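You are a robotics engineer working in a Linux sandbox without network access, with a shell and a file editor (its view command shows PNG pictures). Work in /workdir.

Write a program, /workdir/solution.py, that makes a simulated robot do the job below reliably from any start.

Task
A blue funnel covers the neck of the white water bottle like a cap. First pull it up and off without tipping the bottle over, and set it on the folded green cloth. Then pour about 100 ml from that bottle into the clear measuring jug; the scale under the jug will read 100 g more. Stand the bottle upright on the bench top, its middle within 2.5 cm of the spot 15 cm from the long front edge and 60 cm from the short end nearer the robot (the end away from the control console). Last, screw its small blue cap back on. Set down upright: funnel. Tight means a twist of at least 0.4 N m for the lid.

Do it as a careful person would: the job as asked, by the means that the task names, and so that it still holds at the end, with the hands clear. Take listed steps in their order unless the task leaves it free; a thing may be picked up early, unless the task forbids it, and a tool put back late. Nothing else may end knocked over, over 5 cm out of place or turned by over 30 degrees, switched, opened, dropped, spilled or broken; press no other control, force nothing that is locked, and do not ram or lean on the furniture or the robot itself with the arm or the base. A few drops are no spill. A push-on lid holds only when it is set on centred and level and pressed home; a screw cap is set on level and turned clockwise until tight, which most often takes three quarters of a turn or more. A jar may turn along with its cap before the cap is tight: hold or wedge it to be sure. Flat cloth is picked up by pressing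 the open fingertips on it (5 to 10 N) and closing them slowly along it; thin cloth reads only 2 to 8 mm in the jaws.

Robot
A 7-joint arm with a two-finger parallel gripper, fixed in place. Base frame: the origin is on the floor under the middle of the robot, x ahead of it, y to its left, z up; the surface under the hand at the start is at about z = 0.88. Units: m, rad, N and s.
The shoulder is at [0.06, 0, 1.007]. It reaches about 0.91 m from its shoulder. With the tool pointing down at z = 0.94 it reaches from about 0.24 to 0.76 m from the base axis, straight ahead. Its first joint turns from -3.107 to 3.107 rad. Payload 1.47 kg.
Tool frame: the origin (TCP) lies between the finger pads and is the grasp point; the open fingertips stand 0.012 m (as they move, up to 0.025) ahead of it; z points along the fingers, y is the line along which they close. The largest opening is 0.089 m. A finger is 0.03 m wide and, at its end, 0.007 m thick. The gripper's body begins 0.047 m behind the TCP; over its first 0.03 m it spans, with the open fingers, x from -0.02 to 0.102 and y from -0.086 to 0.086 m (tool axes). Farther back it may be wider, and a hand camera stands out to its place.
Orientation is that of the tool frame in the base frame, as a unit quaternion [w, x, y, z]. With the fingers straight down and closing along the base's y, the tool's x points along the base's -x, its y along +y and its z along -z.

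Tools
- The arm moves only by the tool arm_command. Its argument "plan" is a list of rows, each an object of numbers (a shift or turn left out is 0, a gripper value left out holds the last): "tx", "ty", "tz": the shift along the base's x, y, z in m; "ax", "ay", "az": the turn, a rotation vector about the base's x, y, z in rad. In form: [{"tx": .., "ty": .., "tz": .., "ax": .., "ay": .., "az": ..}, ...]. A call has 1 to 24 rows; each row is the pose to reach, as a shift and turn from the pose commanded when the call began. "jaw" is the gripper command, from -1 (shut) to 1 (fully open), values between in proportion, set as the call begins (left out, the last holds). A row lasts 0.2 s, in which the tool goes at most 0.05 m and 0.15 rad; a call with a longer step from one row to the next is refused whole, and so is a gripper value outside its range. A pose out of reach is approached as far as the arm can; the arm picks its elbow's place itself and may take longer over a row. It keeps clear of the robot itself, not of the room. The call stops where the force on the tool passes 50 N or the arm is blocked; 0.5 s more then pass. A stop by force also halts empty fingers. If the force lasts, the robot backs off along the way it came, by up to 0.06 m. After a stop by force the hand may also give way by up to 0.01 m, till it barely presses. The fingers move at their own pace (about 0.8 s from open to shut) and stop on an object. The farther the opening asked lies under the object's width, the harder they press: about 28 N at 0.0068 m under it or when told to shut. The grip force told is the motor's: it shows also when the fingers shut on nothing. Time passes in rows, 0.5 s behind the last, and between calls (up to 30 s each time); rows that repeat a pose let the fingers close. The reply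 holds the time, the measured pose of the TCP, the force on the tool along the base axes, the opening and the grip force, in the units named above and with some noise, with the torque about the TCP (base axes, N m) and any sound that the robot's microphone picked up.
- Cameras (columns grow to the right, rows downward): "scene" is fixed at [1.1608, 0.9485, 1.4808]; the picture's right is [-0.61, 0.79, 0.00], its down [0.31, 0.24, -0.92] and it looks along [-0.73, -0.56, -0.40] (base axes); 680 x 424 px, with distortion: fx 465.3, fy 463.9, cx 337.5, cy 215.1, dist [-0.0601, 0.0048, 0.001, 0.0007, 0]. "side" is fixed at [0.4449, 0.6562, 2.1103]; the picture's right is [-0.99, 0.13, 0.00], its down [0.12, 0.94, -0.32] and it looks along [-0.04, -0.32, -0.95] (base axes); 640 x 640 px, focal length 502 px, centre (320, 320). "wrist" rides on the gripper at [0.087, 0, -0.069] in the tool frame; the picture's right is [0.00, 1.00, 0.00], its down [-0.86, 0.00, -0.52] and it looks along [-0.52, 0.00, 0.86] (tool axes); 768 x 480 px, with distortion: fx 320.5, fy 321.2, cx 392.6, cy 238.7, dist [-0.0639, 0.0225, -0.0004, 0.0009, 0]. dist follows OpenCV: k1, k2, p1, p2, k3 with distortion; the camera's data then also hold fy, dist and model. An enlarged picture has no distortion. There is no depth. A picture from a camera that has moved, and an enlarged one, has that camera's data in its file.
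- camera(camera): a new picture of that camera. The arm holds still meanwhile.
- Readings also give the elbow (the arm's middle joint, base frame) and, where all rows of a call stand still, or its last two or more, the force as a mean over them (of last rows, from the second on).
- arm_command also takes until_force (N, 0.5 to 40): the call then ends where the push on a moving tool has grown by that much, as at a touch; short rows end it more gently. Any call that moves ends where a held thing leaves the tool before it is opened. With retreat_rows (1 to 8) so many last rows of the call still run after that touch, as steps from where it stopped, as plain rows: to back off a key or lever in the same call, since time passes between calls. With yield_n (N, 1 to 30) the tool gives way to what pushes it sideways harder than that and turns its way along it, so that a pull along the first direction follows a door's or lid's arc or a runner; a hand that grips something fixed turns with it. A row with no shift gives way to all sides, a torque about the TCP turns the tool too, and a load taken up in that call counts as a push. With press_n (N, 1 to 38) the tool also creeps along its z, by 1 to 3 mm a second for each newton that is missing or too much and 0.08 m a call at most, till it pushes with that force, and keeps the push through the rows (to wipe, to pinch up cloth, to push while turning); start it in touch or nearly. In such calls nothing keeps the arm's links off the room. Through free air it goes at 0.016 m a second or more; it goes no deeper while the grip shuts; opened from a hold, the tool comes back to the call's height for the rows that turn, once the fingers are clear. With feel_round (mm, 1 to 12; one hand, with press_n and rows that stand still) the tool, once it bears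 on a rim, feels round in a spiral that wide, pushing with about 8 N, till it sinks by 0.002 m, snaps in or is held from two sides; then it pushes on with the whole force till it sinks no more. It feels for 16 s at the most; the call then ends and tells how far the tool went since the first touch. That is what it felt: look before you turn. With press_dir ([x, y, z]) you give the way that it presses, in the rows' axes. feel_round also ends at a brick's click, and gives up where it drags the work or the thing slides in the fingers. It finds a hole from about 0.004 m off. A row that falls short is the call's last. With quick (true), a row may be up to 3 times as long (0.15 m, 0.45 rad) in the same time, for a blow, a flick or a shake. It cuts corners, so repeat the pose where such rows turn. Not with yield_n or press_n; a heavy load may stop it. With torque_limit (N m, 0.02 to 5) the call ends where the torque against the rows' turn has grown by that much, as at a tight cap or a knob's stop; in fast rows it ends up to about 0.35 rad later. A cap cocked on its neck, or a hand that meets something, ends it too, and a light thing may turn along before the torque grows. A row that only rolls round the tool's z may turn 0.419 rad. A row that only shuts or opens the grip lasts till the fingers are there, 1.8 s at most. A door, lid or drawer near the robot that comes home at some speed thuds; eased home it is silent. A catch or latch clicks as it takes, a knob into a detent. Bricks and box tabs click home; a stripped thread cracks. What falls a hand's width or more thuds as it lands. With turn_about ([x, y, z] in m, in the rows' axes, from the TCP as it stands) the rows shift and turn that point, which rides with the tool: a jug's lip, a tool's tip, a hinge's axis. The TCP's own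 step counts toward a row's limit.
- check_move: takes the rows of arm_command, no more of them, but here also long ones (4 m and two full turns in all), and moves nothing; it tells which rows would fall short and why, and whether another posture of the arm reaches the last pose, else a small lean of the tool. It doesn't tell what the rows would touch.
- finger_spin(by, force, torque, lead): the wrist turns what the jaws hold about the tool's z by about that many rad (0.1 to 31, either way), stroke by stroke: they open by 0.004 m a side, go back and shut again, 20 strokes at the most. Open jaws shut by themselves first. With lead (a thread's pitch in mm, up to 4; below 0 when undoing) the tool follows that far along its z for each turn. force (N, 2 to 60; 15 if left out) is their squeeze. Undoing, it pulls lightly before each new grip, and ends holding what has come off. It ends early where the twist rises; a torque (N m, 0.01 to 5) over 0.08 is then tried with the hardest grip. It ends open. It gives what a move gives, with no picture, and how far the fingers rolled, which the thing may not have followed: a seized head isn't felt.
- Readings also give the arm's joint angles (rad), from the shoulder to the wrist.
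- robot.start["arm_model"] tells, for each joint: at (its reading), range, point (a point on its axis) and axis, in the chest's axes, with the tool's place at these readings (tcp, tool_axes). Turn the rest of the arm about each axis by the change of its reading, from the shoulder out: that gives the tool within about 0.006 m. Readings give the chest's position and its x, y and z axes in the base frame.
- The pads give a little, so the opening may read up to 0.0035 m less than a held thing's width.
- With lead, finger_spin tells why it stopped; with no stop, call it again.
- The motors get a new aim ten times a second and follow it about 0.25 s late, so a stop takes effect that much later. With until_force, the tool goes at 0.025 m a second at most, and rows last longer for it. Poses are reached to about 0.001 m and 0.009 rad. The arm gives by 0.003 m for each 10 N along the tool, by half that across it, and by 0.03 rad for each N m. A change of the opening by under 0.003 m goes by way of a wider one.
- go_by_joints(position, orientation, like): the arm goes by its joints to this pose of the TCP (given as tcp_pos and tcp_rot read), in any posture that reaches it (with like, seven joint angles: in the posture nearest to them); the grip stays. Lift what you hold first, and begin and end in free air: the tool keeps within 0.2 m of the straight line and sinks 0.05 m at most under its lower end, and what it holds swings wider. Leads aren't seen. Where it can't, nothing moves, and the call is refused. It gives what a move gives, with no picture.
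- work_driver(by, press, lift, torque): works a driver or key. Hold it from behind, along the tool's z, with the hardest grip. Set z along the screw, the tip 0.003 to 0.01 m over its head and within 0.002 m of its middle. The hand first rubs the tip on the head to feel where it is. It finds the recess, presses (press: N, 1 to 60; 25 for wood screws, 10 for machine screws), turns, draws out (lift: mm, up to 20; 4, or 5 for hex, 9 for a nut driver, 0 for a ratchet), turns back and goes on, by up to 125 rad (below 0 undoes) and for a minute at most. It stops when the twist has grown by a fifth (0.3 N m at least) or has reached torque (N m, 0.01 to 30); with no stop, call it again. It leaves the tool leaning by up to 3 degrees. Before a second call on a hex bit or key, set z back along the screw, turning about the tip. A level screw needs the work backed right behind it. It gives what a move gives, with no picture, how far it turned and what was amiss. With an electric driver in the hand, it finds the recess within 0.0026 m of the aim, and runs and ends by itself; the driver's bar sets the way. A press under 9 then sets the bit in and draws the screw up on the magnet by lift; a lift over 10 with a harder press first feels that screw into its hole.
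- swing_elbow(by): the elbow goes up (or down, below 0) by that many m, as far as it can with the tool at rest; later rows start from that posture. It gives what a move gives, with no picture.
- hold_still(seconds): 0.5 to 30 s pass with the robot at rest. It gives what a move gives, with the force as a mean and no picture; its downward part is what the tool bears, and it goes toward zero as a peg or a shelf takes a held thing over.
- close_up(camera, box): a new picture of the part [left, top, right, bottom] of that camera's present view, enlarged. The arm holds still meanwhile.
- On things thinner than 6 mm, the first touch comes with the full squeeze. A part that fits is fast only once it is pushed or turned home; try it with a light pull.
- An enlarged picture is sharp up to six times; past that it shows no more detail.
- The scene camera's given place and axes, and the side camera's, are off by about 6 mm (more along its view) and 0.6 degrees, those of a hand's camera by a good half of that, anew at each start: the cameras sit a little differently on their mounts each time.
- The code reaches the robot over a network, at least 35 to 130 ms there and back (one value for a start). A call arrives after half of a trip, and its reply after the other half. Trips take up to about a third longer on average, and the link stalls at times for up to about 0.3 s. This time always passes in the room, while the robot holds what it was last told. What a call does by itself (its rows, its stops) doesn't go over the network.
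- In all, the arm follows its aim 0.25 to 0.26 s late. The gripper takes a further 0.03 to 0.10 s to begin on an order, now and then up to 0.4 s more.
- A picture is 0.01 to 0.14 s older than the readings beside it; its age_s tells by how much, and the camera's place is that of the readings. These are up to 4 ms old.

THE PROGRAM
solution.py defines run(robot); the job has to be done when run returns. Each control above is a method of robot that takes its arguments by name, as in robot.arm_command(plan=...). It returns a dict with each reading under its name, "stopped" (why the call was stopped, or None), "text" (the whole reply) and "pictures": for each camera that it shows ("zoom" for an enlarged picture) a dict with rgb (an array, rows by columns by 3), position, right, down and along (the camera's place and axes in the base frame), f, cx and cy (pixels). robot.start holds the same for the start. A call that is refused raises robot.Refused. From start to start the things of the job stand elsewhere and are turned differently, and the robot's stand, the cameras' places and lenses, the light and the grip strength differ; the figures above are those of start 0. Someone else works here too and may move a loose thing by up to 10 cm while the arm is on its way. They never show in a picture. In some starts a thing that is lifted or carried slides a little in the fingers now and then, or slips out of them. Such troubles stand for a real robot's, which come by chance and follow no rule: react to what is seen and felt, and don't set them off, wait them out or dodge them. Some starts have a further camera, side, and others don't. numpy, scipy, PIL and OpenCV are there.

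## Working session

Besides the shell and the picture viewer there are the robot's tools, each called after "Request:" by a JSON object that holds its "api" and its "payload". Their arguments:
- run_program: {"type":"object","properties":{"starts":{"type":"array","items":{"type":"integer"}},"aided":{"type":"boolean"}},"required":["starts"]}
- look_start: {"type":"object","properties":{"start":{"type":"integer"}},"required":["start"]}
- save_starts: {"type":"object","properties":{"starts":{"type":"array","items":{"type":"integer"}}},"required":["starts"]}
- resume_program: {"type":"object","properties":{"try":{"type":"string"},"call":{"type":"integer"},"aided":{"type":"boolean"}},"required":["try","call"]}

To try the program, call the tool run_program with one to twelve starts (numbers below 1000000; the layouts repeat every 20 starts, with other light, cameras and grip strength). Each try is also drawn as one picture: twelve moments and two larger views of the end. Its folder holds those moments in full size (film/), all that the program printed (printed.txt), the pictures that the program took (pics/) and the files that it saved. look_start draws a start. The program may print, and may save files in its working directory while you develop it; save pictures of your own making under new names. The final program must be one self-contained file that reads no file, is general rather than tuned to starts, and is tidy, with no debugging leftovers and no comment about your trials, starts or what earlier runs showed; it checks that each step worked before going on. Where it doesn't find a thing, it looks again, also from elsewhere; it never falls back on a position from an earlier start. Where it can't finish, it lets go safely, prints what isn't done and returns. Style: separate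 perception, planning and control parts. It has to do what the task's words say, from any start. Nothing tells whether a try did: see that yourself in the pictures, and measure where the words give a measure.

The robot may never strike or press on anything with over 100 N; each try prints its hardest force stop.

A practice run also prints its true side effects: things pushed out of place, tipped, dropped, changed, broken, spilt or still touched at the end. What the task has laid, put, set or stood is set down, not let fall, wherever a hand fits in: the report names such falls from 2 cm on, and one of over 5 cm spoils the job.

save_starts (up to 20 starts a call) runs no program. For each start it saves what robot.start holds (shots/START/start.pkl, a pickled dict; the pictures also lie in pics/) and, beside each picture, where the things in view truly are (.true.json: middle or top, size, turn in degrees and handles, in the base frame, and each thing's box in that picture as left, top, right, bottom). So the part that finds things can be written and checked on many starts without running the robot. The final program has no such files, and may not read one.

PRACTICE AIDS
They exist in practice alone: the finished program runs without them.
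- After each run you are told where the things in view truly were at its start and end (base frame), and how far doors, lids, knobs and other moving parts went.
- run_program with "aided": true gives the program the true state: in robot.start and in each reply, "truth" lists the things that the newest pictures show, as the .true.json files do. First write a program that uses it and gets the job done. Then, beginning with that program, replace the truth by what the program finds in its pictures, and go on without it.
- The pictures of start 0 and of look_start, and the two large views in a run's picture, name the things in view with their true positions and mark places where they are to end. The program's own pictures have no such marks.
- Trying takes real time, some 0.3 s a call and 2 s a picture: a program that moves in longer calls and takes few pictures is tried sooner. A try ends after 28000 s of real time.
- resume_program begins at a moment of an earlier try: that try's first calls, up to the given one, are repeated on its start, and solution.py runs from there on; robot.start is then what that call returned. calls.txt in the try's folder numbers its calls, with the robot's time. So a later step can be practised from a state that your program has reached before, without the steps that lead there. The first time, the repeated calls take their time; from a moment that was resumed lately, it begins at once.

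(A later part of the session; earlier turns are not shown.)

```bash
cd /workdir; md5sum solution.py dev/final_040.py; wc -l solution.py; ls runs | tail -20; ls runs/040_start5012
```

```text
1ea16eac5f80d48ed2f7072a011aebda  solution.py
1ea16eac5f80d48ed2f7072a011aebda  dev/final_040.py
1768 solution.py
038_start3003
038_start3004
038_start3007
038_start3009
039_start1015
039_start3002
039_start3005
039_start3012
040_start5012
040_start5013
040_start5014
040_start5015
040_start5016
040_start5017
040_start5018
040_start5019
040_start5020
040_start5021
040_start5022
040_start5023
calls.txt
film
film.png
pics
printed.txt
solution.py
```

```bash
cd /workdir; grep -n -i -E "force|stop" runs/040_start5012/calls.txt | head -40; echo; cat runs/040_start5012/printed.txt; echo; cat runs/040_start5023/printed.txt
```

```text
The jug has gained 103 g.
Done.

Trouble as I tried to pour the water: the bottle has slid down in the fingers
Trouble as I tried to pour the water: the bottle has slid down in the fingers
The jug has gained 103 g.
Trouble as I tried to set the cap on: the cap is not seen in its place in the hand
Done.
```

```bash
cd /workdir; head -5 runs/040_start5012/calls.txt; wc -l runs/040_start5012/calls.txt; cut -c1-220 runs/040_start5012/calls.txt | tail -70; python3 - <<'E'
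from PIL import Image, ImageDraw
import glob
fs=sorted(glob.glob('runs/040_start*/film.png'))
print(Image.open(fs[0]).size)
for k in range(2):
    W=Image.new('RGB',(1920,800))
    for i,f in enumerate(fs[6*k:6*k+6]):
        im=Image.open(f).convert('RGB').crop((640,600,1280,1000))
        ImageDraw.Draw(im).text((5,385),f.split('/')[1],fill=(255,0,0))
        W.paste(im,((i%3)*640,(i//3)*400))
    W.save(f'/tmp/m040_{k}.png')
E
```

```text
1 3.8 s go_by_joints
2 4.9 s hold_still
3 4.9 s camera
4 8.0 s go_by_joints
5 9.0 s hold_still
268 runs/040_start5012/calls.txt
199 282.6 s arm_command
200 282.6 s close_up
201 283.7 s arm_command
202 285.1 s arm_command
203 286.2 s arm_command
204 287.8 s arm_command
205 289.4 s arm_command
206 290.5 s hold_still
207 292.1 s arm_command
208 297.0 s arm_command
209 298.4 s arm_command
210 299.8 s arm_command
211 301.0 s arm_command
212 301.1 s check_move
213 302.6 s arm_command
214 305.4 s go_by_joints
215 306.5 s hold_still
216 306.5 s check_move
217 307.9 s arm_command
218 308.0 s close_up
219 313.6 s arm_command
220 314.6 s arm_command
221 314.7 s close_up
222 316.5 s arm_command
223 317.9 s arm_command
224 319.6 s arm_command
225 321.4 s arm_command
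226 323.2 s arm_command
227 325.5 s arm_command
228 327.3 s arm_command
229 328.6 s arm_command
230 330.3 s arm_command
231 331.4 s hold_still
232 332.6 s arm_command
233 333.8 s arm_command
234 334.9 s arm_command
235 336.5 s arm_command
236 336.6 s check_move
237 338.2 s arm_command
238 342.6 s go_by_joints
239 343.7 s hold_still
240 343.8 s check_move
241 345.2 s arm_command
242 345.2 s close_up
243 350.8 s arm_command
244 351.8 s arm_command
245 351.9 s close_up
246 353.7 s arm_command
247 355.1 s arm_command
248 356.3 s arm_command
249 357.5 s arm_command
250 358.7 s arm_command
251 360.5 s arm_command
252 362.2 s arm_command
253 364.0 s arm_command
254 365.8 s arm_command
255 367.6 s arm_command
256 369.4 s arm_command
257 371.2 s arm_command
258 373.8 s arm_command
259 374.9 s arm_command
260 376.1 s arm_command
261 377.3 s arm_command
262 378.5 s arm_command
263 380.3 s arm_command
264 380.4 s check_move
265 382.0 s arm_command
266 385.6 s go_by_joints
267 386.6 s hold_still
268 386.7 s camera
(1280, 1000)
```

View /tmp/m040_0.png

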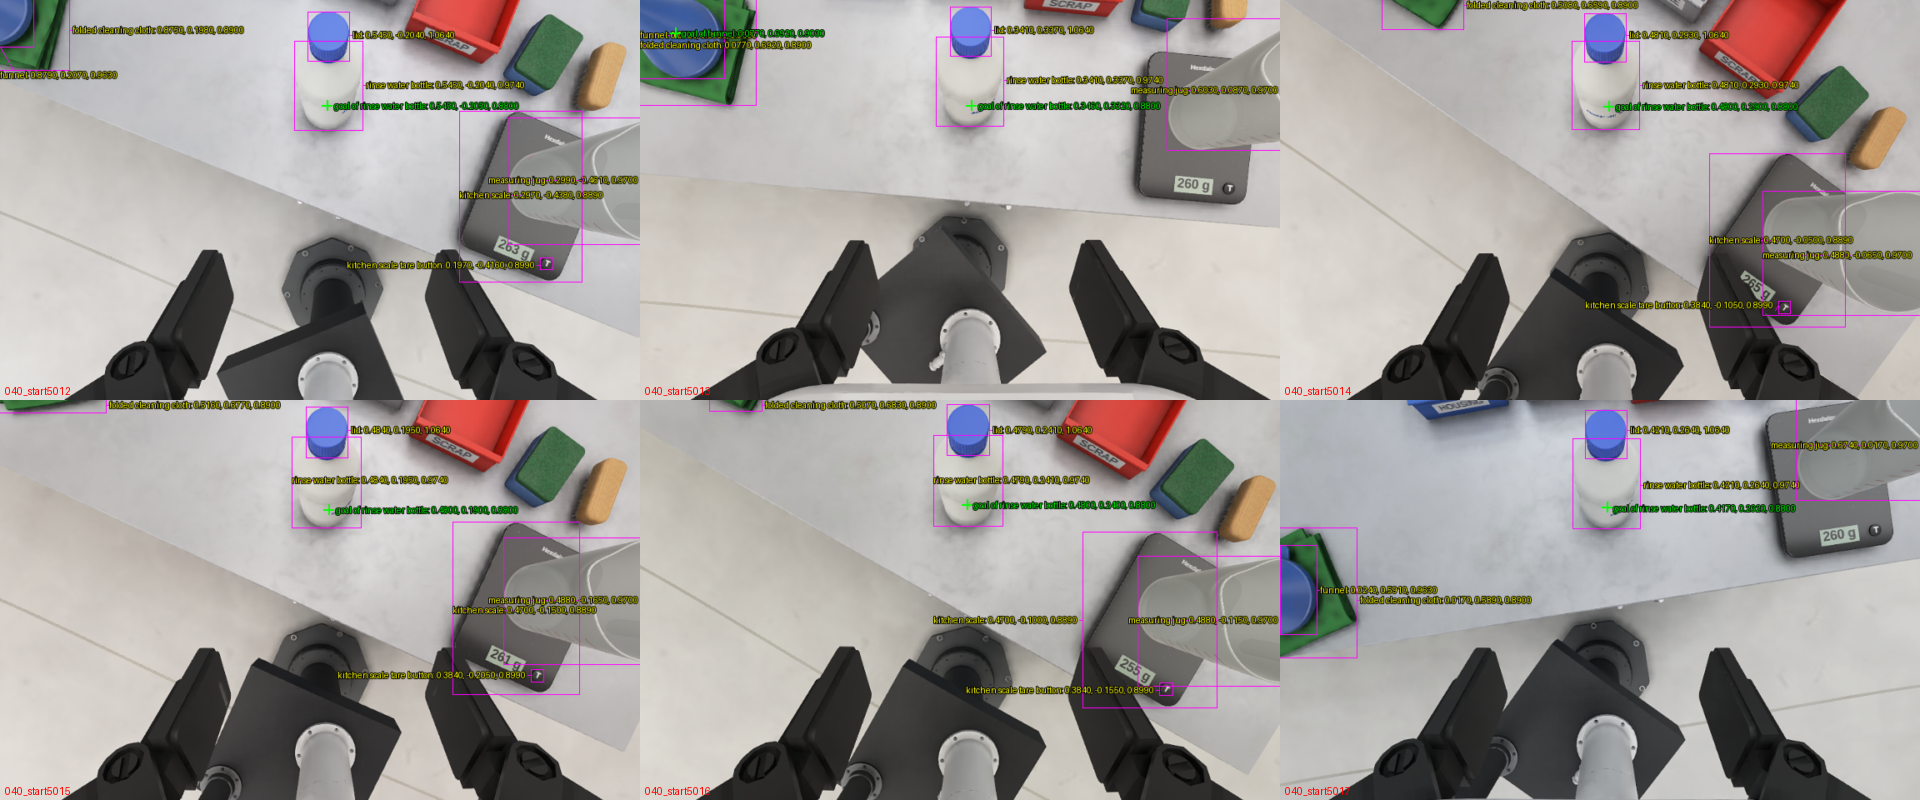

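View /tmp/m040_1.png

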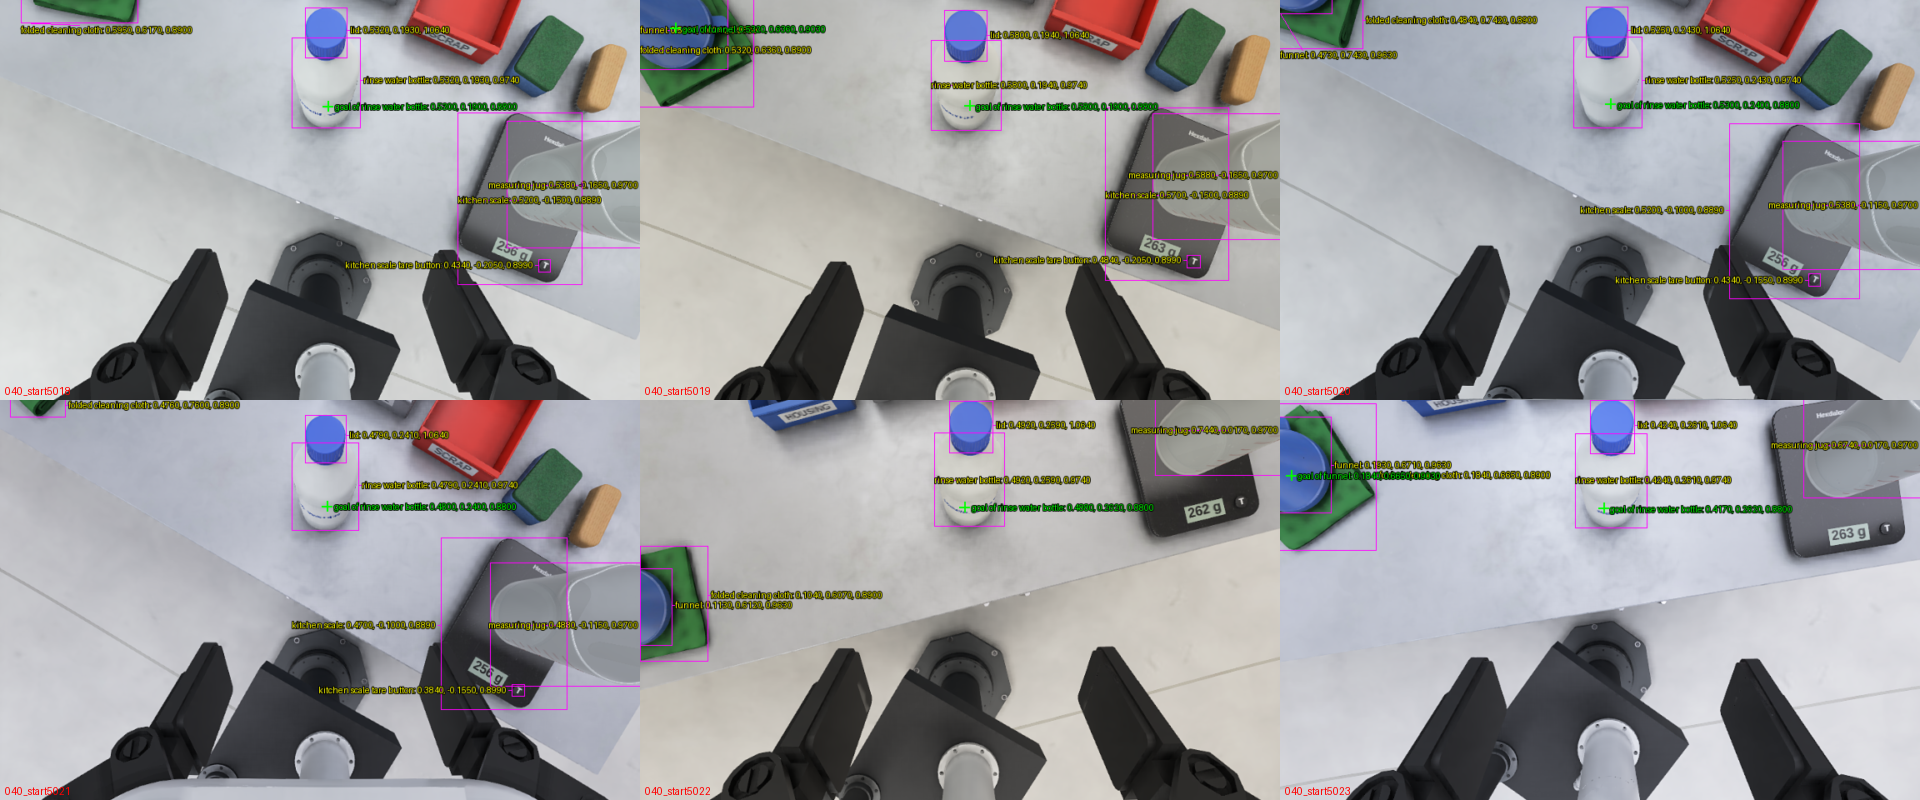

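Request:
{"api": "run_program", "payload": {"starts": [6004,6005,6006,6007,6008,6009,6010,6011,7103,8215,9342,10477]}}

```text
start 6004: the program ran to its end; ended at 469 s after 292 calls; force stops 0; side effects: none; picture: runs/041_start6004/film.png
truly, at the start (base frame, m): funnel middle [0.416, 0.004, 1.069], turned 175.0 degrees; folded cleaning cloth middle [0.591, 0.467, 0.89], turned -100.0 degrees; rinse water bottle middle [0.426, 0.003, 0.974], turned 175.0 degrees; measuring jug middle [0.438, -0.315, 0.97], turned -90.0 degrees; bench top top [0.5, 0.4, 0.88], turned -90.0 degrees; kitchen scale middle [0.42, -0.3, 0.889], turned -90.0 degrees; kitchen scale tare button middle [0.334, -0.355, 0.899], slid to -0.0 (shut 0.0, open 0.002)
truly, at the end (base frame, m): funnel middle [0.587, 0.455, 0.963], turned -88.0 degrees; folded cleaning cloth middle [0.591, 0.467, 0.89], turned -100.0 degrees; rinse water bottle middle [0.43, 0.041, 0.974], turned 125.0 degrees; measuring jug middle [0.438, -0.315, 0.97], turned -90.0 degrees; bench top top [0.5, 0.4, 0.88], turned -90.0 degrees; lid middle [0.43, 0.041, 1.064], turned -140.0 degrees
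truly, parts that move: kitchen scale tare button slides from 0 (shut) to 2 (open) mm: -0 at the start, -0 to -0 on the way, -0 at the end; seal test button slides from 0 (shut) to 4 (open) mm: -0 at the start, -0 to -0 on the way, -0 at the end
The jug has gained 102 g.
Done.

start 6005: the program ran to its end; ended at 364 s after 240 calls; force stops 0; side effects: none; picture: runs/041_start6005/film.png
truly, at the start (base frame, m): funnel middle [0.502, 0.037, 1.069], turned 40.0 degrees; folded cleaning cloth middle [0.557, 0.499, 0.89], turned -95.0 degrees; rinse water bottle middle [0.494, 0.031, 0.974], turned 40.0 degrees; measuring jug middle [0.488, -0.365, 0.97], turned -90.0 degrees; bench top top [0.55, 0.35, 0.88], turned -90.0 degrees; lid middle [0.43, 0.12, 0.888], turned -90.0 degrees
truly, at the end (base frame, m): funnel middle [0.556, 0.509, 0.963], turned 82.0 degrees; folded cleaning cloth middle [0.557, 0.499, 0.89], turned -95.0 degrees; rinse water bottle middle [0.484, -0.006, 0.974], turned -3.0 degrees; measuring jug middle [0.488, -0.365, 0.97], turned -90.0 degrees; bench top top [0.55, 0.35, 0.88], turned -90.0 degrees; lid middle [0.484, -0.006, 1.064], turned -133.0 degrees
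truly, parts that move: seal test button slides from 0 (shut) to 4 (open) mm: -0 at the start, -0 to -0 on the way, -0 at the end; pressure plate slides from 0 (shut) to 52 (open) mm: 0 at the start, 0 to 0 on the way, 0 at the end; sealing screw turns from 0 (shut) to 1980 (open) degrees: 0 at the start, 0 to 0 on the way, 0 at the end; kitchen scale tare button slides from 0 (shut) to 2 (open) mm: -0 at the start, -0 to -0 on the way, -0 at the end
The jug has gained 99 g.
Done.

start 6006: the program ran to its end; ended at 349 s after 234 calls; force stops 0; side effects: none; picture: runs/041_start6006/film.png
truly, at the start (base frame, m): funnel middle [0.511, 0.024, 1.069], turned 47.0 degrees; folded cleaning cloth middle [0.468, 0.674, 0.89], turned 139.0 degrees; rinse water bottle middle [0.504, 0.017, 0.974], turned 47.0 degrees; measuring jug middle [0.538, -0.165, 0.97], turned -90.0 degrees; bench top top [0.6, 0.55, 0.88], turned -90.0 degrees; kitchen scale tare button middle [0.434, -0.205, 0.899], slid to -0.0 (shut 0.0, open 0.002)
truly, at the end (base frame, m): funnel middle [0.464, 0.681, 0.963], turned 104.0 degrees; folded cleaning cloth middle [0.468, 0.674, 0.89], turned 139.0 degrees; rinse water bottle middle [0.532, 0.192, 0.974], turned 44.0 degrees; measuring jug middle [0.538, -0.165, 0.97], turned -90.0 degrees; bench top top [0.6, 0.55, 0.88], turned -90.0 degrees; lid middle [0.532, 0.192, 1.064], turned -110.0 degrees; kitchen scale middle [0.52, -0.15, 0.889], turned -90.0 degrees; kitchen scale tare button middle [0.434, -0.205, 0.899], slid to -0.0 (shut 0.0, open 0.002)
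truly, parts that move: kitchen scale tare button slides from 0 (shut) to 2 (open) mm: -0 at the start, -0 to -0 on the way, -0 at the end; seal test button slides from 0 (shut) to 4 (open) mm: -0 at the start, -0 to -0 on the way, -0 at the end; pressure plate slides from 0 (shut) to 52 (open) mm: 0 at the start, 0 to 0 on the way, 0 at the end; sealing screw turns from 0 (shut) to 1980 (open) degrees: 0 at the start, 0 to 0 on the way, 0 at the end
The jug has gained 97 g.
Done.

start 6007: the program ran to its end; ended at 347 s after 240 calls; force stops 0; side effects: none; picture: runs/041_start6007/film.png
truly, at the start (base frame, m): funnel middle [0.422, 0.325, 1.069], turned 123.0 degrees; folded cleaning cloth middle [0.152, 0.658, 0.89], turned 9.0 degrees; rinse water bottle middle [0.428, 0.316, 0.974], turned 123.0 degrees; measuring jug middle [0.674, 0.088, 0.97], turned -45.0 degrees; bench top top [0.212, 0.636, 0.88], turned -45.0 degrees; kitchen scale tare button middle [0.629, -0.015, 0.899], slid to -0.0 (shut 0.0, open 0.002)
truly, at the end (base frame, m): funnel middle [0.144, 0.657, 0.963], turned 158.0 degrees; folded cleaning cloth middle [0.152, 0.658, 0.89], turned 9.0 degrees; rinse water bottle middle [0.42, 0.329, 0.974], turned 89.0 degrees; measuring jug middle [0.674, 0.088, 0.97], turned -45.0 degrees; bench top top [0.212, 0.636, 0.88], turned -45.0 degrees; lid middle [0.42, 0.329, 1.064], turned -76.0 degrees
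truly, parts that move: kitchen scale tare button slides from 0 (shut) to 2 (open) mm: -0 at the start, -0 to -0 on the way, -0 at the end; seal test button slides from 0 (shut) to 4 (open) mm: -0 at the start, -0 to -0 on the way, -0 at the end; sealing screw turns from 0 (shut) to 1980 (open) degrees: 0 at the start, 0 to 0 on the way, 0 at the end
The jug has gained 98 g.
Done.

start 6008: the program ran to its end; ended at 474 s after 339 calls; force stops 0; side effects: none; picture: runs/041_start6008/film.png
truly, at the start (base frame, m): funnel middle [0.461, 0.235, 1.069], turned -13.0 degrees; folded cleaning cloth middle [0.509, 0.646, 0.89], turned 117.0 degrees; rinse water bottle middle [0.451, 0.237, 0.974], turned -13.0 degrees; measuring jug middle [0.488, -0.165, 0.97], turned -90.0 degrees; bench top top [0.55, 0.55, 0.88], turned -90.0 degrees
truly, at the end (base frame, m): funnel middle [0.514, 0.643, 0.963], turned -9.0 degrees; folded cleaning cloth middle [0.509, 0.646, 0.89], turned 117.0 degrees; rinse water bottle middle [0.484, 0.184, 0.974], turned -55.0 degrees; measuring jug middle [0.488, -0.165, 0.97], turned -90.0 degrees; bench top top [0.55, 0.55, 0.88], turned -90.0 degrees; lid middle [0.484, 0.184, 1.064], turned -135.0 degrees; kitchen scale middle [0.47, -0.15, 0.889], turned -90.0 degrees; kitchen scale tare button middle [0.384, -0.205, 0.899], slid to -0.0 (shut 0.0, open 0.002)
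truly, parts that move: seal test button slides from 0 (shut) to 4 (open) mm: -0 at the start, -0 to -0 on the way, -0 at the end; pressure plate slides from 0 (shut) to 52 (open) mm: 0 at the start, 0 to 0 on the way, 0 at the end; kitchen scale tare button slides from 0 (shut) to 2 (open) mm: -0 at the start, -0 to -0 on the way, -0 at the end
Trouble as I tried to pour the water: the bottle is not held at its full width
Trouble as I tried to pour the water: the bottle has slid down in the fingers
Trouble as I tried to pour the water: the bottle is not held at its full width
The jug has gained 105 g.
Done.

start 6009: the program ran to its end; ended at 622 s after 392 calls; force stops 0; side effects: none; picture: runs/041_start6009/film.png
truly, at the start (base frame, m): funnel middle [0.405, 0.168, 1.069], turned 130.0 degrees; folded cleaning cloth middle [0.163, 0.602, 0.89], turned -50.0 degrees; rinse water bottle middle [0.411, 0.16, 0.974], turned 130.0 degrees; measuring jug middle [0.674, -0.054, 0.97], turned -45.0 degrees; bench top top [0.212, 0.495, 0.88], turned -45.0 degrees; lid middle [0.29, 0.248, 0.888], turned -45.0 degrees
truly, at the end (base frame, m): funnel middle [0.153, 0.603, 0.963], turned 150.0 degrees; folded cleaning cloth middle [0.163, 0.602, 0.89], turned -50.0 degrees; rinse water bottle middle [0.417, 0.192, 0.974], turned 94.0 degrees; measuring jug middle [0.674, -0.054, 0.97], turned -45.0 degrees; bench top top [0.212, 0.495, 0.88], turned -45.0 degrees; lid middle [0.417, 0.192, 1.064], turned -86.0 degrees
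truly, parts that move: seal test button slides from 0 (shut) to 4 (open) mm: -0 at the start, -0 to -0 on the way, -0 at the end; sealing screw turns from 0 (shut) to 1980 (open) degrees: 0 at the start, 0 to 0 on the way, 0 at the end; right press button slides from 0 (shut) to 4 (open) mm: -0 at the start, -0 to -0 on the way, -0 at the end; kitchen scale tare button slides from 0 (shut) to 2 (open) mm: -0 at the start, -0 to -0 on the way, -0 at the end
The jug has gained 98 g.
Trouble as I tried to stand the bottle on its spot: the bottle is not on its spot
Trouble as I tried to set the cap on: the cap has slid in the fingers
Trouble as I tried to set the cap on: the cap has slid in the fingers
Done.

start 6010: the program ran to its end; ended at 365 s after 249 calls; force stops 0; side effects: none; picture: runs/041_start6010/film.png
truly, at the start (base frame, m): funnel middle [0.454, 0.033, 1.069], turned -84.0 degrees; folded cleaning cloth middle [0.414, 0.629, 0.89], turned 166.0 degrees; rinse water bottle middle [0.453, 0.043, 0.974], turned -84.0 degrees; measuring jug middle [0.488, -0.165, 0.97], turned -90.0 degrees; bench top top [0.55, 0.55, 0.88], turned -90.0 degrees
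truly, at the end (base frame, m): funnel middle [0.423, 0.62, 0.963], turned -29.0 degrees; folded cleaning cloth middle [0.414, 0.629, 0.89], turned 166.0 degrees; rinse water bottle middle [0.482, 0.19, 0.974], turned -91.0 degrees; measuring jug middle [0.488, -0.165, 0.97], turned -90.0 degrees; bench top top [0.55, 0.55, 0.88], turned -90.0 degrees; lid middle [0.482, 0.19, 1.064], turned -116.0 degrees; kitchen scale middle [0.47, -0.15, 0.889], turned -90.0 degrees; kitchen scale tare button middle [0.384, -0.205, 0.899], slid to -0.0 (shut 0.0, open 0.002)
truly, parts that move: kitchen scale tare button slides from 0 (shut) to 2 (open) mm: -0 at the start, -0 to -0 on the way, -0 at the end; seal test button slides from 0 (shut) to 4 (open) mm: -0 at the start, -0 to -0 on the way, -0 at the end
The jug has gained 98 g.
Done.

start 6011: the program ran to its end; ended at 544 s after 345 calls; force stops 0; side effects: none; picture: runs/041_start6011/film.png
truly, at the start (base frame, m): funnel middle [0.426, 0.226, 1.069], turned 34.0 degrees; folded cleaning cloth middle [0.028, 0.697, 0.89], turned 59.0 degrees; rinse water bottle middle [0.417, 0.221, 0.974], turned 34.0 degrees; measuring jug middle [0.603, 0.087, 0.97], turned -45.0 degrees; bench top top [0.141, 0.636, 0.88], turned -45.0 degrees; kitchen scale tare button middle [0.558, -0.015, 0.899], slid to -0.0 (shut 0.0, open 0.002); kitchen scale middle [0.58, 0.085, 0.889], turned -45.0 degrees
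truly, at the end (base frame, m): funnel middle [0.026, 0.705, 0.963], turned 94.0 degrees; folded cleaning cloth middle [0.028, 0.696, 0.89], turned 59.0 degrees; rinse water bottle middle [0.347, 0.336, 0.974], turned 14.0 degrees; measuring jug middle [0.603, 0.087, 0.97], turned -45.0 degrees; bench top top [0.141, 0.636, 0.88], turned -45.0 degrees; lid middle [0.347, 0.336, 1.064], turned -84.0 degrees
truly, parts that move: kitchen scale tare button slides from 0 (shut) to 2 (open) mm: -0 at the start, -0 to -0 on the way, -0 at the end; seal test button slides from 0 (shut) to 4 (open) mm: -0 at the start, -0 to -0 on the way, -0 at the end; pressure plate slides from 0 (shut) to 52 (open) mm: 0 at the start, 0 to 0 on the way, 0 at the end; sealing screw turns from 0 (shut) to 1980 (open) degrees: 0 at the start, 0 to 0 on the way, 0 at the end; sealing pad slides from 0 (shut) to 4 (open) mm: -0 at the start, -0 to -0 on the way, -0 at the end; right press button slides from 0 (shut) to 4 (open) mm: -0 at the start, -0 to -0 on the way, -0 at the end
The jug has gained 101 g.
Trouble as I tried to set the cap on: the cap has slid in the fingers
Trouble as I tried to set the cap on: the cap has slid in the fingers
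Done.

start 7103: the program ran to its end; ended at 435 s after 301 calls; force stops 0; side effects: none; picture: runs/041_start7103/film.png
truly, at the start (base frame, m): funnel middle [0.529, 0.175, 1.069], turned -15.0 degrees; folded cleaning cloth middle [0.184, 0.665, 0.89], turned 161.0 degrees; rinse water bottle middle [0.52, 0.178, 0.974], turned -15.0 degrees; measuring jug middle [0.674, 0.017, 0.97], turned -45.0 degrees; bench top top [0.212, 0.566, 0.88], turned -45.0 degrees; lid middle [0.29, 0.318, 0.888], turned -45.0 degrees
truly, at the end (base frame, m): funnel middle [0.193, 0.67, 0.963], turned 43.0 degrees; folded cleaning cloth middle [0.184, 0.665, 0.89], turned 161.0 degrees; rinse water bottle middle [0.418, 0.266, 0.974], turned -34.0 degrees; measuring jug middle [0.674, 0.017, 0.97], turned -45.0 degrees; bench top top [0.212, 0.566, 0.88], turned -45.0 degrees; lid middle [0.418, 0.266, 1.064], turned -99.0 degrees
truly, parts that move: kitchen scale tare button slides from 0 (shut) to 2 (open) mm: -0 at the start, -0 to -0 on the way, -0 at the end; seal test button slides from 0 (shut) to 4 (open) mm: -0 at the start, -0 to -0 on the way, -0 at the end; pressure plate slides from 0 (shut) to 52 (open) mm: 0 at the start, 0 to 0 on the way, 0 at the end; sealing pad slides from 0 (shut) to 4 (open) mm: -0 at the start, -0 to -0 on the way, -0 at the end; sealing screw turns from 0 (shut) to 1980 (open) degrees: 0 at the start, 0 to 0 on the way, 0 at the end
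The jug has gained 99 g.
Trouble as I tried to stand the bottle on its spot: the bottle is not on its spot
Done.

start 8215: the program ran to its end; ended at 349 s after 238 calls; force stops 0; side effects: none; picture: runs/041_start8215/film.png
truly, at the start (base frame, m): funnel middle [0.478, 0.172, 1.069], turned 42.0 degrees; folded cleaning cloth middle [0.516, 0.677, 0.89], turned -59.0 degrees; rinse water bottle middle [0.47, 0.165, 0.974], turned 42.0 degrees; measuring jug middle [0.488, -0.165, 0.97], turned -90.0 degrees; bench top top [0.55, 0.55, 0.88], turned -90.0 degrees; kitchen scale tare button middle [0.384, -0.205, 0.899], slid to -0.0 (shut 0.0, open 0.002); kitchen scale middle [0.47, -0.15, 0.889], turned -90.0 degrees
truly, at the end (base frame, m): funnel middle [0.517, 0.687, 0.963], turned 76.0 degrees; folded cleaning cloth middle [0.516, 0.677, 0.89], turned -59.0 degrees; rinse water bottle middle [0.482, 0.19, 0.974], turned 21.0 degrees; measuring jug middle [0.488, -0.165, 0.97], turned -90.0 degrees; bench top top [0.55, 0.55, 0.88], turned -90.0 degrees; lid middle [0.482, 0.19, 1.064], turned -115.0 degrees; kitchen scale middle [0.47, -0.15, 0.889], turned -90.0 degrees; kitchen scale tare button middle [0.384, -0.205, 0.899], slid to -0.0 (shut 0.0, open 0.002)
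truly, parts that move: kitchen scale tare button slides from 0 (shut) to 2 (open) mm: -0 at the start, -0 to -0 on the way, -0 at the end; seal test button slides from 0 (shut) to 4 (open) mm: -0 at the start, -0 to -0 on the way, -0 at the end; pressure plate slides from 0 (shut) to 52 (open) mm: 0 at the start, 0 to 0 on the way, 0 at the end; sealing pad slides from 0 (shut) to 4 (open) mm: -0 at the start, -0 to -0 on the way, -0 at the end; sealing screw turns from 0 (shut) to 1980 (open) degrees: 0 at the start, 0 to 0 on the way, 0 at the end; right press button slides from 0 (shut) to 4 (open) mm: -0 at the start, -0 to -0 on the way, -0 at the end
The jug has gained 101 g.
Done.

start 9342: the program ran to its end; ended at 495 s after 313 calls; force stops 0; side effects: none; picture: runs/041_start9342/film.png
truly, at the start (base frame, m): funnel middle [0.54, 0.227, 1.069], turned 29.0 degrees; folded cleaning cloth middle [0.104, 0.607, 0.89], turned -136.0 degrees; rinse water bottle middle [0.532, 0.222, 0.974], turned 29.0 degrees; measuring jug middle [0.744, 0.017, 0.97], turned -45.0 degrees; bench top top [0.283, 0.566, 0.88], turned -45.0 degrees; lid middle [0.361, 0.318, 0.888], turned -45.0 degrees
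truly, at the end (base frame, m): funnel middle [0.115, 0.613, 0.963], turned 30.0 degrees; folded cleaning cloth middle [0.104, 0.607, 0.89], turned -136.0 degrees; rinse water bottle middle [0.491, 0.263, 0.974], turned -56.0 degrees; measuring jug middle [0.744, 0.017, 0.97], turned -45.0 degrees; bench top top [0.283, 0.566, 0.88], turned -45.0 degrees; lid middle [0.491, 0.263, 1.064], turned -143.0 degrees
truly, parts that move: kitchen scale tare button slides from 0 (shut) to 2 (open) mm: -0 at the start, -0 to -0 on the way, -0 at the end; seal test button slides from 0 (shut) to 4 (open) mm: -0 at the start, -0 to -0 on the way, -0 at the end
The jug has gained 105 g.
Trouble as I tried to screw the cap tight: a move did not arrive (stopped in row 4: the held thing left the tool; the commanded pose is now the measured one)
Done.

start 10477: the program ran to its end; ended at 435 s after 294 calls; force stops 0; side effects: none; picture: runs/041_start10477/film.png
truly, at the start (base frame, m): funnel middle [0.527, 0.134, 1.069], turned 12.0 degrees; folded cleaning cloth middle [0.017, 0.589, 0.89], turned 151.0 degrees; rinse water bottle middle [0.518, 0.132, 0.974], turned 12.0 degrees; measuring jug middle [0.674, 0.017, 0.97], turned -45.0 degrees; bench top top [0.212, 0.566, 0.88], turned -45.0 degrees; lid middle [0.29, 0.318, 0.888], turned -45.0 degrees
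truly, at the end (base frame, m): funnel middle [0.027, 0.592, 0.963], turned 27.0 degrees; folded cleaning cloth middle [0.017, 0.589, 0.89], turned 151.0 degrees; rinse water bottle middle [0.418, 0.263, 0.974], turned 35.0 degrees; measuring jug middle [0.674, 0.017, 0.97], turned -45.0 degrees; bench top top [0.212, 0.566, 0.88], turned -45.0 degrees; lid middle [0.418, 0.263, 1.064], turned -74.0 degrees
truly, parts that move: kitchen scale tare button slides from 0 (shut) to 2 (open) mm: -0 at the start, -0 to -0 on the way, -0 at the end; pressure plate slides from 0 (shut) to 52 (open) mm: 0 at the start, 0 to 0 on the way, 0 at the end; sealing screw turns from 0 (shut) to 1980 (open) degrees: 0 at the start, 0 to 0 on the way, 0 at the end
Trouble as I tried to pour the water: the bottle is not held at its full width
The jug has gained 96 g.
Done.
```

```bash
cd /workdir; python3 - <<'E'
from PIL import Image, ImageDraw
import glob, math
fs=sorted(glob.glob('runs/041_start*/film.png'))
for k in range(2):
    W=Image.new('RGB',(1920,800))
    for i,f in enumerate(fs[6*k:6*k+6]):
        im=Image.open(f).convert('RGB').crop((640,600,1280,1000))
        ImageDraw.Draw(im).text((5,385),f.split('/')[1],fill=(255,0,0))
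        W.paste(im,((i%3)*640,(i//3)*400))
    W.save(f'/tmp/m041_{k}.png')
R={6004:((.5,.4),-90,(.43,.041),(.587,.455),(.591,.467)),6005:((.55,.35),-90,(.484,-.006),(.556,.509),(.557,.499)),
6006:((.6,.55),-90,(.532,.192),(.464,.681),(.468,.674)),6007:((.212,.636),-45,(.42,.329),(.144,.657),(.152,.658)),
6008:((.55,.55),-90,(.484,.184),(.514,.643),(.509,.646)),6009:((.212,.495),-45,(.417,.192),(.153,.603),(.163,.602)),
6010:((.55,.55),-90,(.482,.19),(.423,.62),(.414,.629)),6011:((.141,.636),-45,(.347,.336),(.026,.705),(.028,.696)),
7103:((.212,.566),-45,(.418,.266),(.193,.67),(.184,.665)),8215:((.55,.55),-90,(.482,.19),(.517,.687),(.516,.677)),
9342:((.283,.566),-45,(.491,.263),(.115,.613),(.104,.607)),10477:((.212,.566),-45,(.418,.263),(.027,.592),(.017,.589))}
for s,(c,a,b,f,cl) in R.items():
    o={-90:(-.07,-.36),-45:(.205,-.304)}[a]
    print(s,'bottle off mm %.1f'%(1000*math.hypot(b[0]-c[0]-o[0],b[1]-c[1]-o[1])),'funnel off cloth middle mm %.1f'%(1000*math.dist(f,cl)))
E
```

```text
6004 bottle off mm 1.0 funnel off cloth middle mm 12.6
6005 bottle off mm 5.7 funnel off cloth middle mm 10.0
6006 bottle off mm 2.8 funnel off cloth middle mm 8.1
6007 bottle off mm 4.2 funnel off cloth middle mm 8.1
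6008 bottle off mm 7.2 funnel off cloth middle mm 5.8
6009 bottle off mm 1.0 funnel off cloth middle mm 10.0
6010 bottle off mm 2.0 funnel off cloth middle mm 12.7
6011 bottle off mm 4.1 funnel off cloth middle mm 9.2
7103 bottle off mm 4.1 funnel off cloth middle mm 10.3
8215 bottle off mm 2.0 funnel off cloth middle mm 10.0
9342 bottle off mm 3.2 funnel off cloth middle mm 12.5
10477 bottle off mm 1.4 funnel off cloth middle mm 10.4
```

View /tmp/m041_0.png

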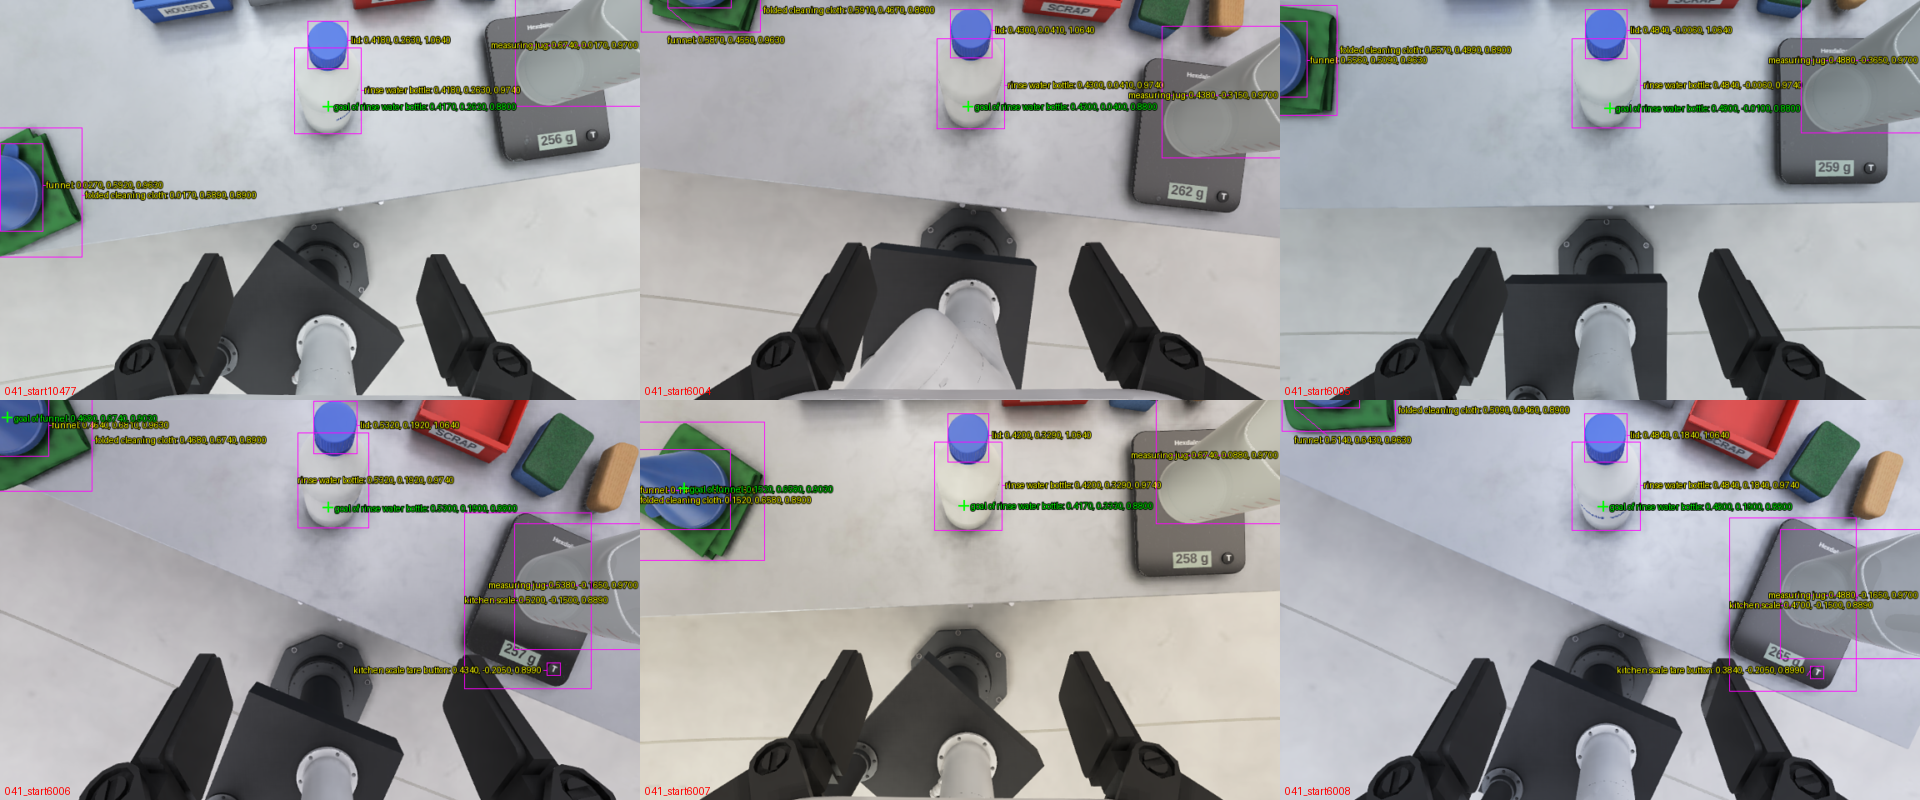

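View /tmp/m041_1.png

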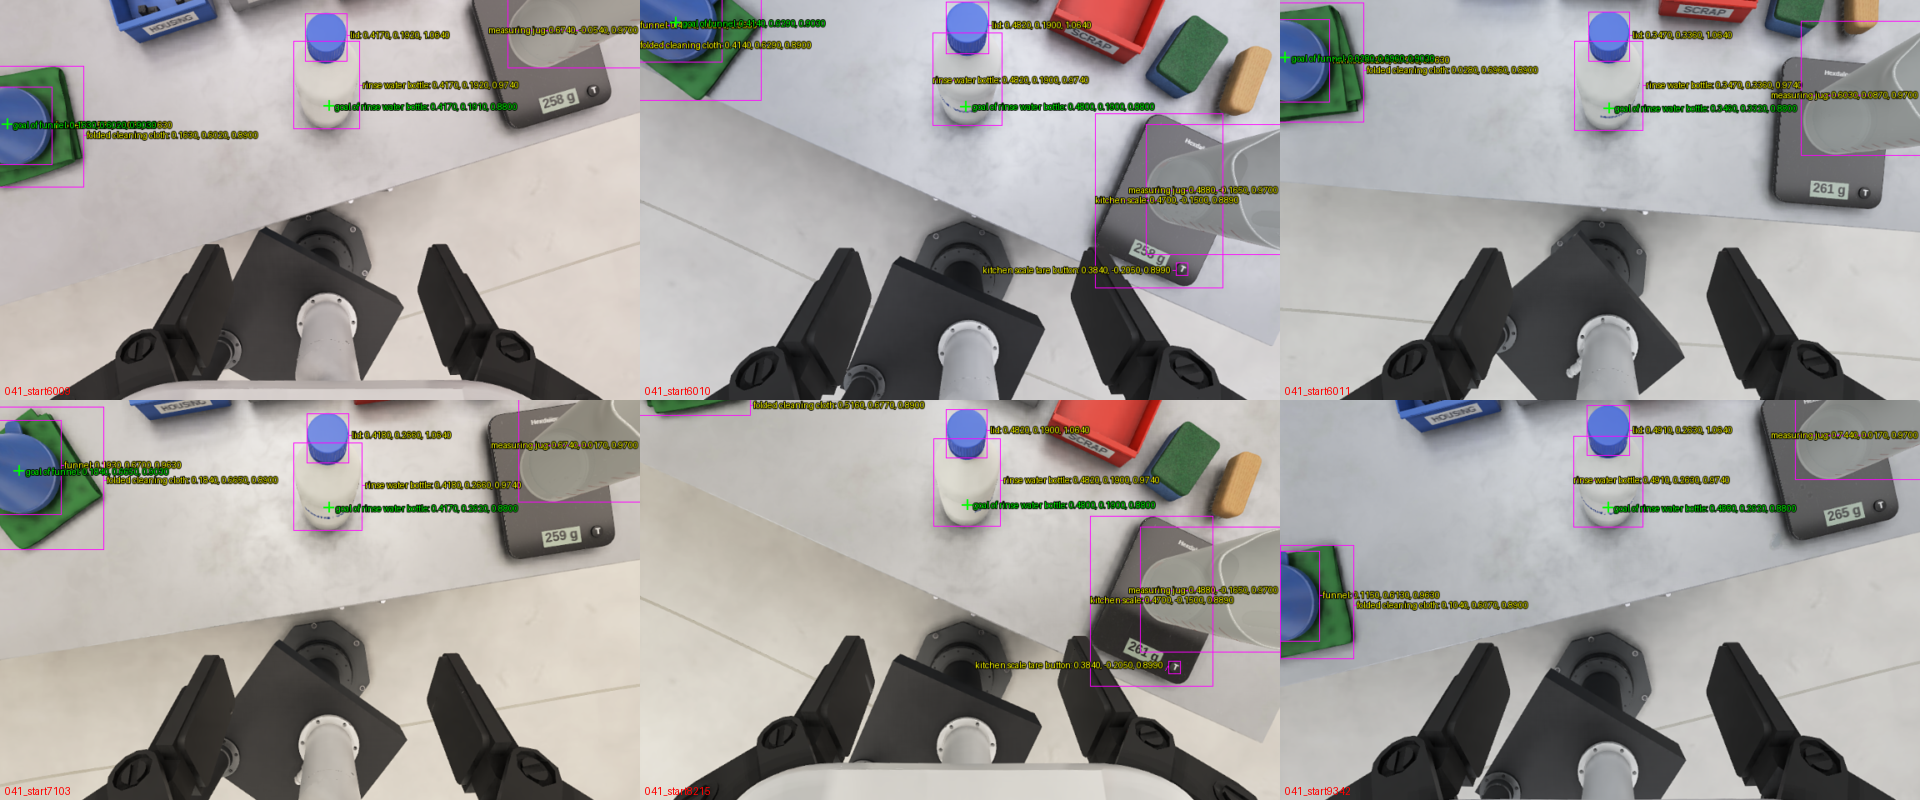

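```bash
cd /workdir; ls runs/041_start10477/pics | tail -50 | tr '\n' ' '; echo; ls runs/041_start10477/film
```

```text
168_zoom.json 168_zoom.png 171_zoom.json 171_zoom.png 175_zoom.json 175_zoom.png 178_zoom.json 178_zoom.png 181_zoom.json 181_zoom.png 184_zoom.json 184_zoom.png 187_zoom.json 187_zoom.png 192_zoom.json 192_zoom.png 197_wrist.json 197_wrist.png 204_wrist.json 204_wrist.png 207_wrist.json 207_wrist.png 212_wrist.json 212_wrist.png 217_zoom.json 217_zoom.png 220_zoom.json 220_zoom.png 223_wrist.json 223_wrist.png 229_zoom.json 229_zoom.png 233_zoom.json 233_zoom.png 239_zoom.json 239_zoom.png 250_zoom.json 250_zoom.png 253_zoom.json 253_zoom.png 274_zoom.json 274_zoom.png 278_zoom.json 278_zoom.png 303_zoom.json 303_zoom.png 307_zoom.json 307_zoom.png 327_wrist.json 327_wrist.png 
00_0s.png
01_20s.png
02_73s.png
03_97s.png
04_123s.png
05_145s.png
06_187s.png
07_227s.png
08_270s.png
09_319s.png
10_379s.png
11_435s.png
```

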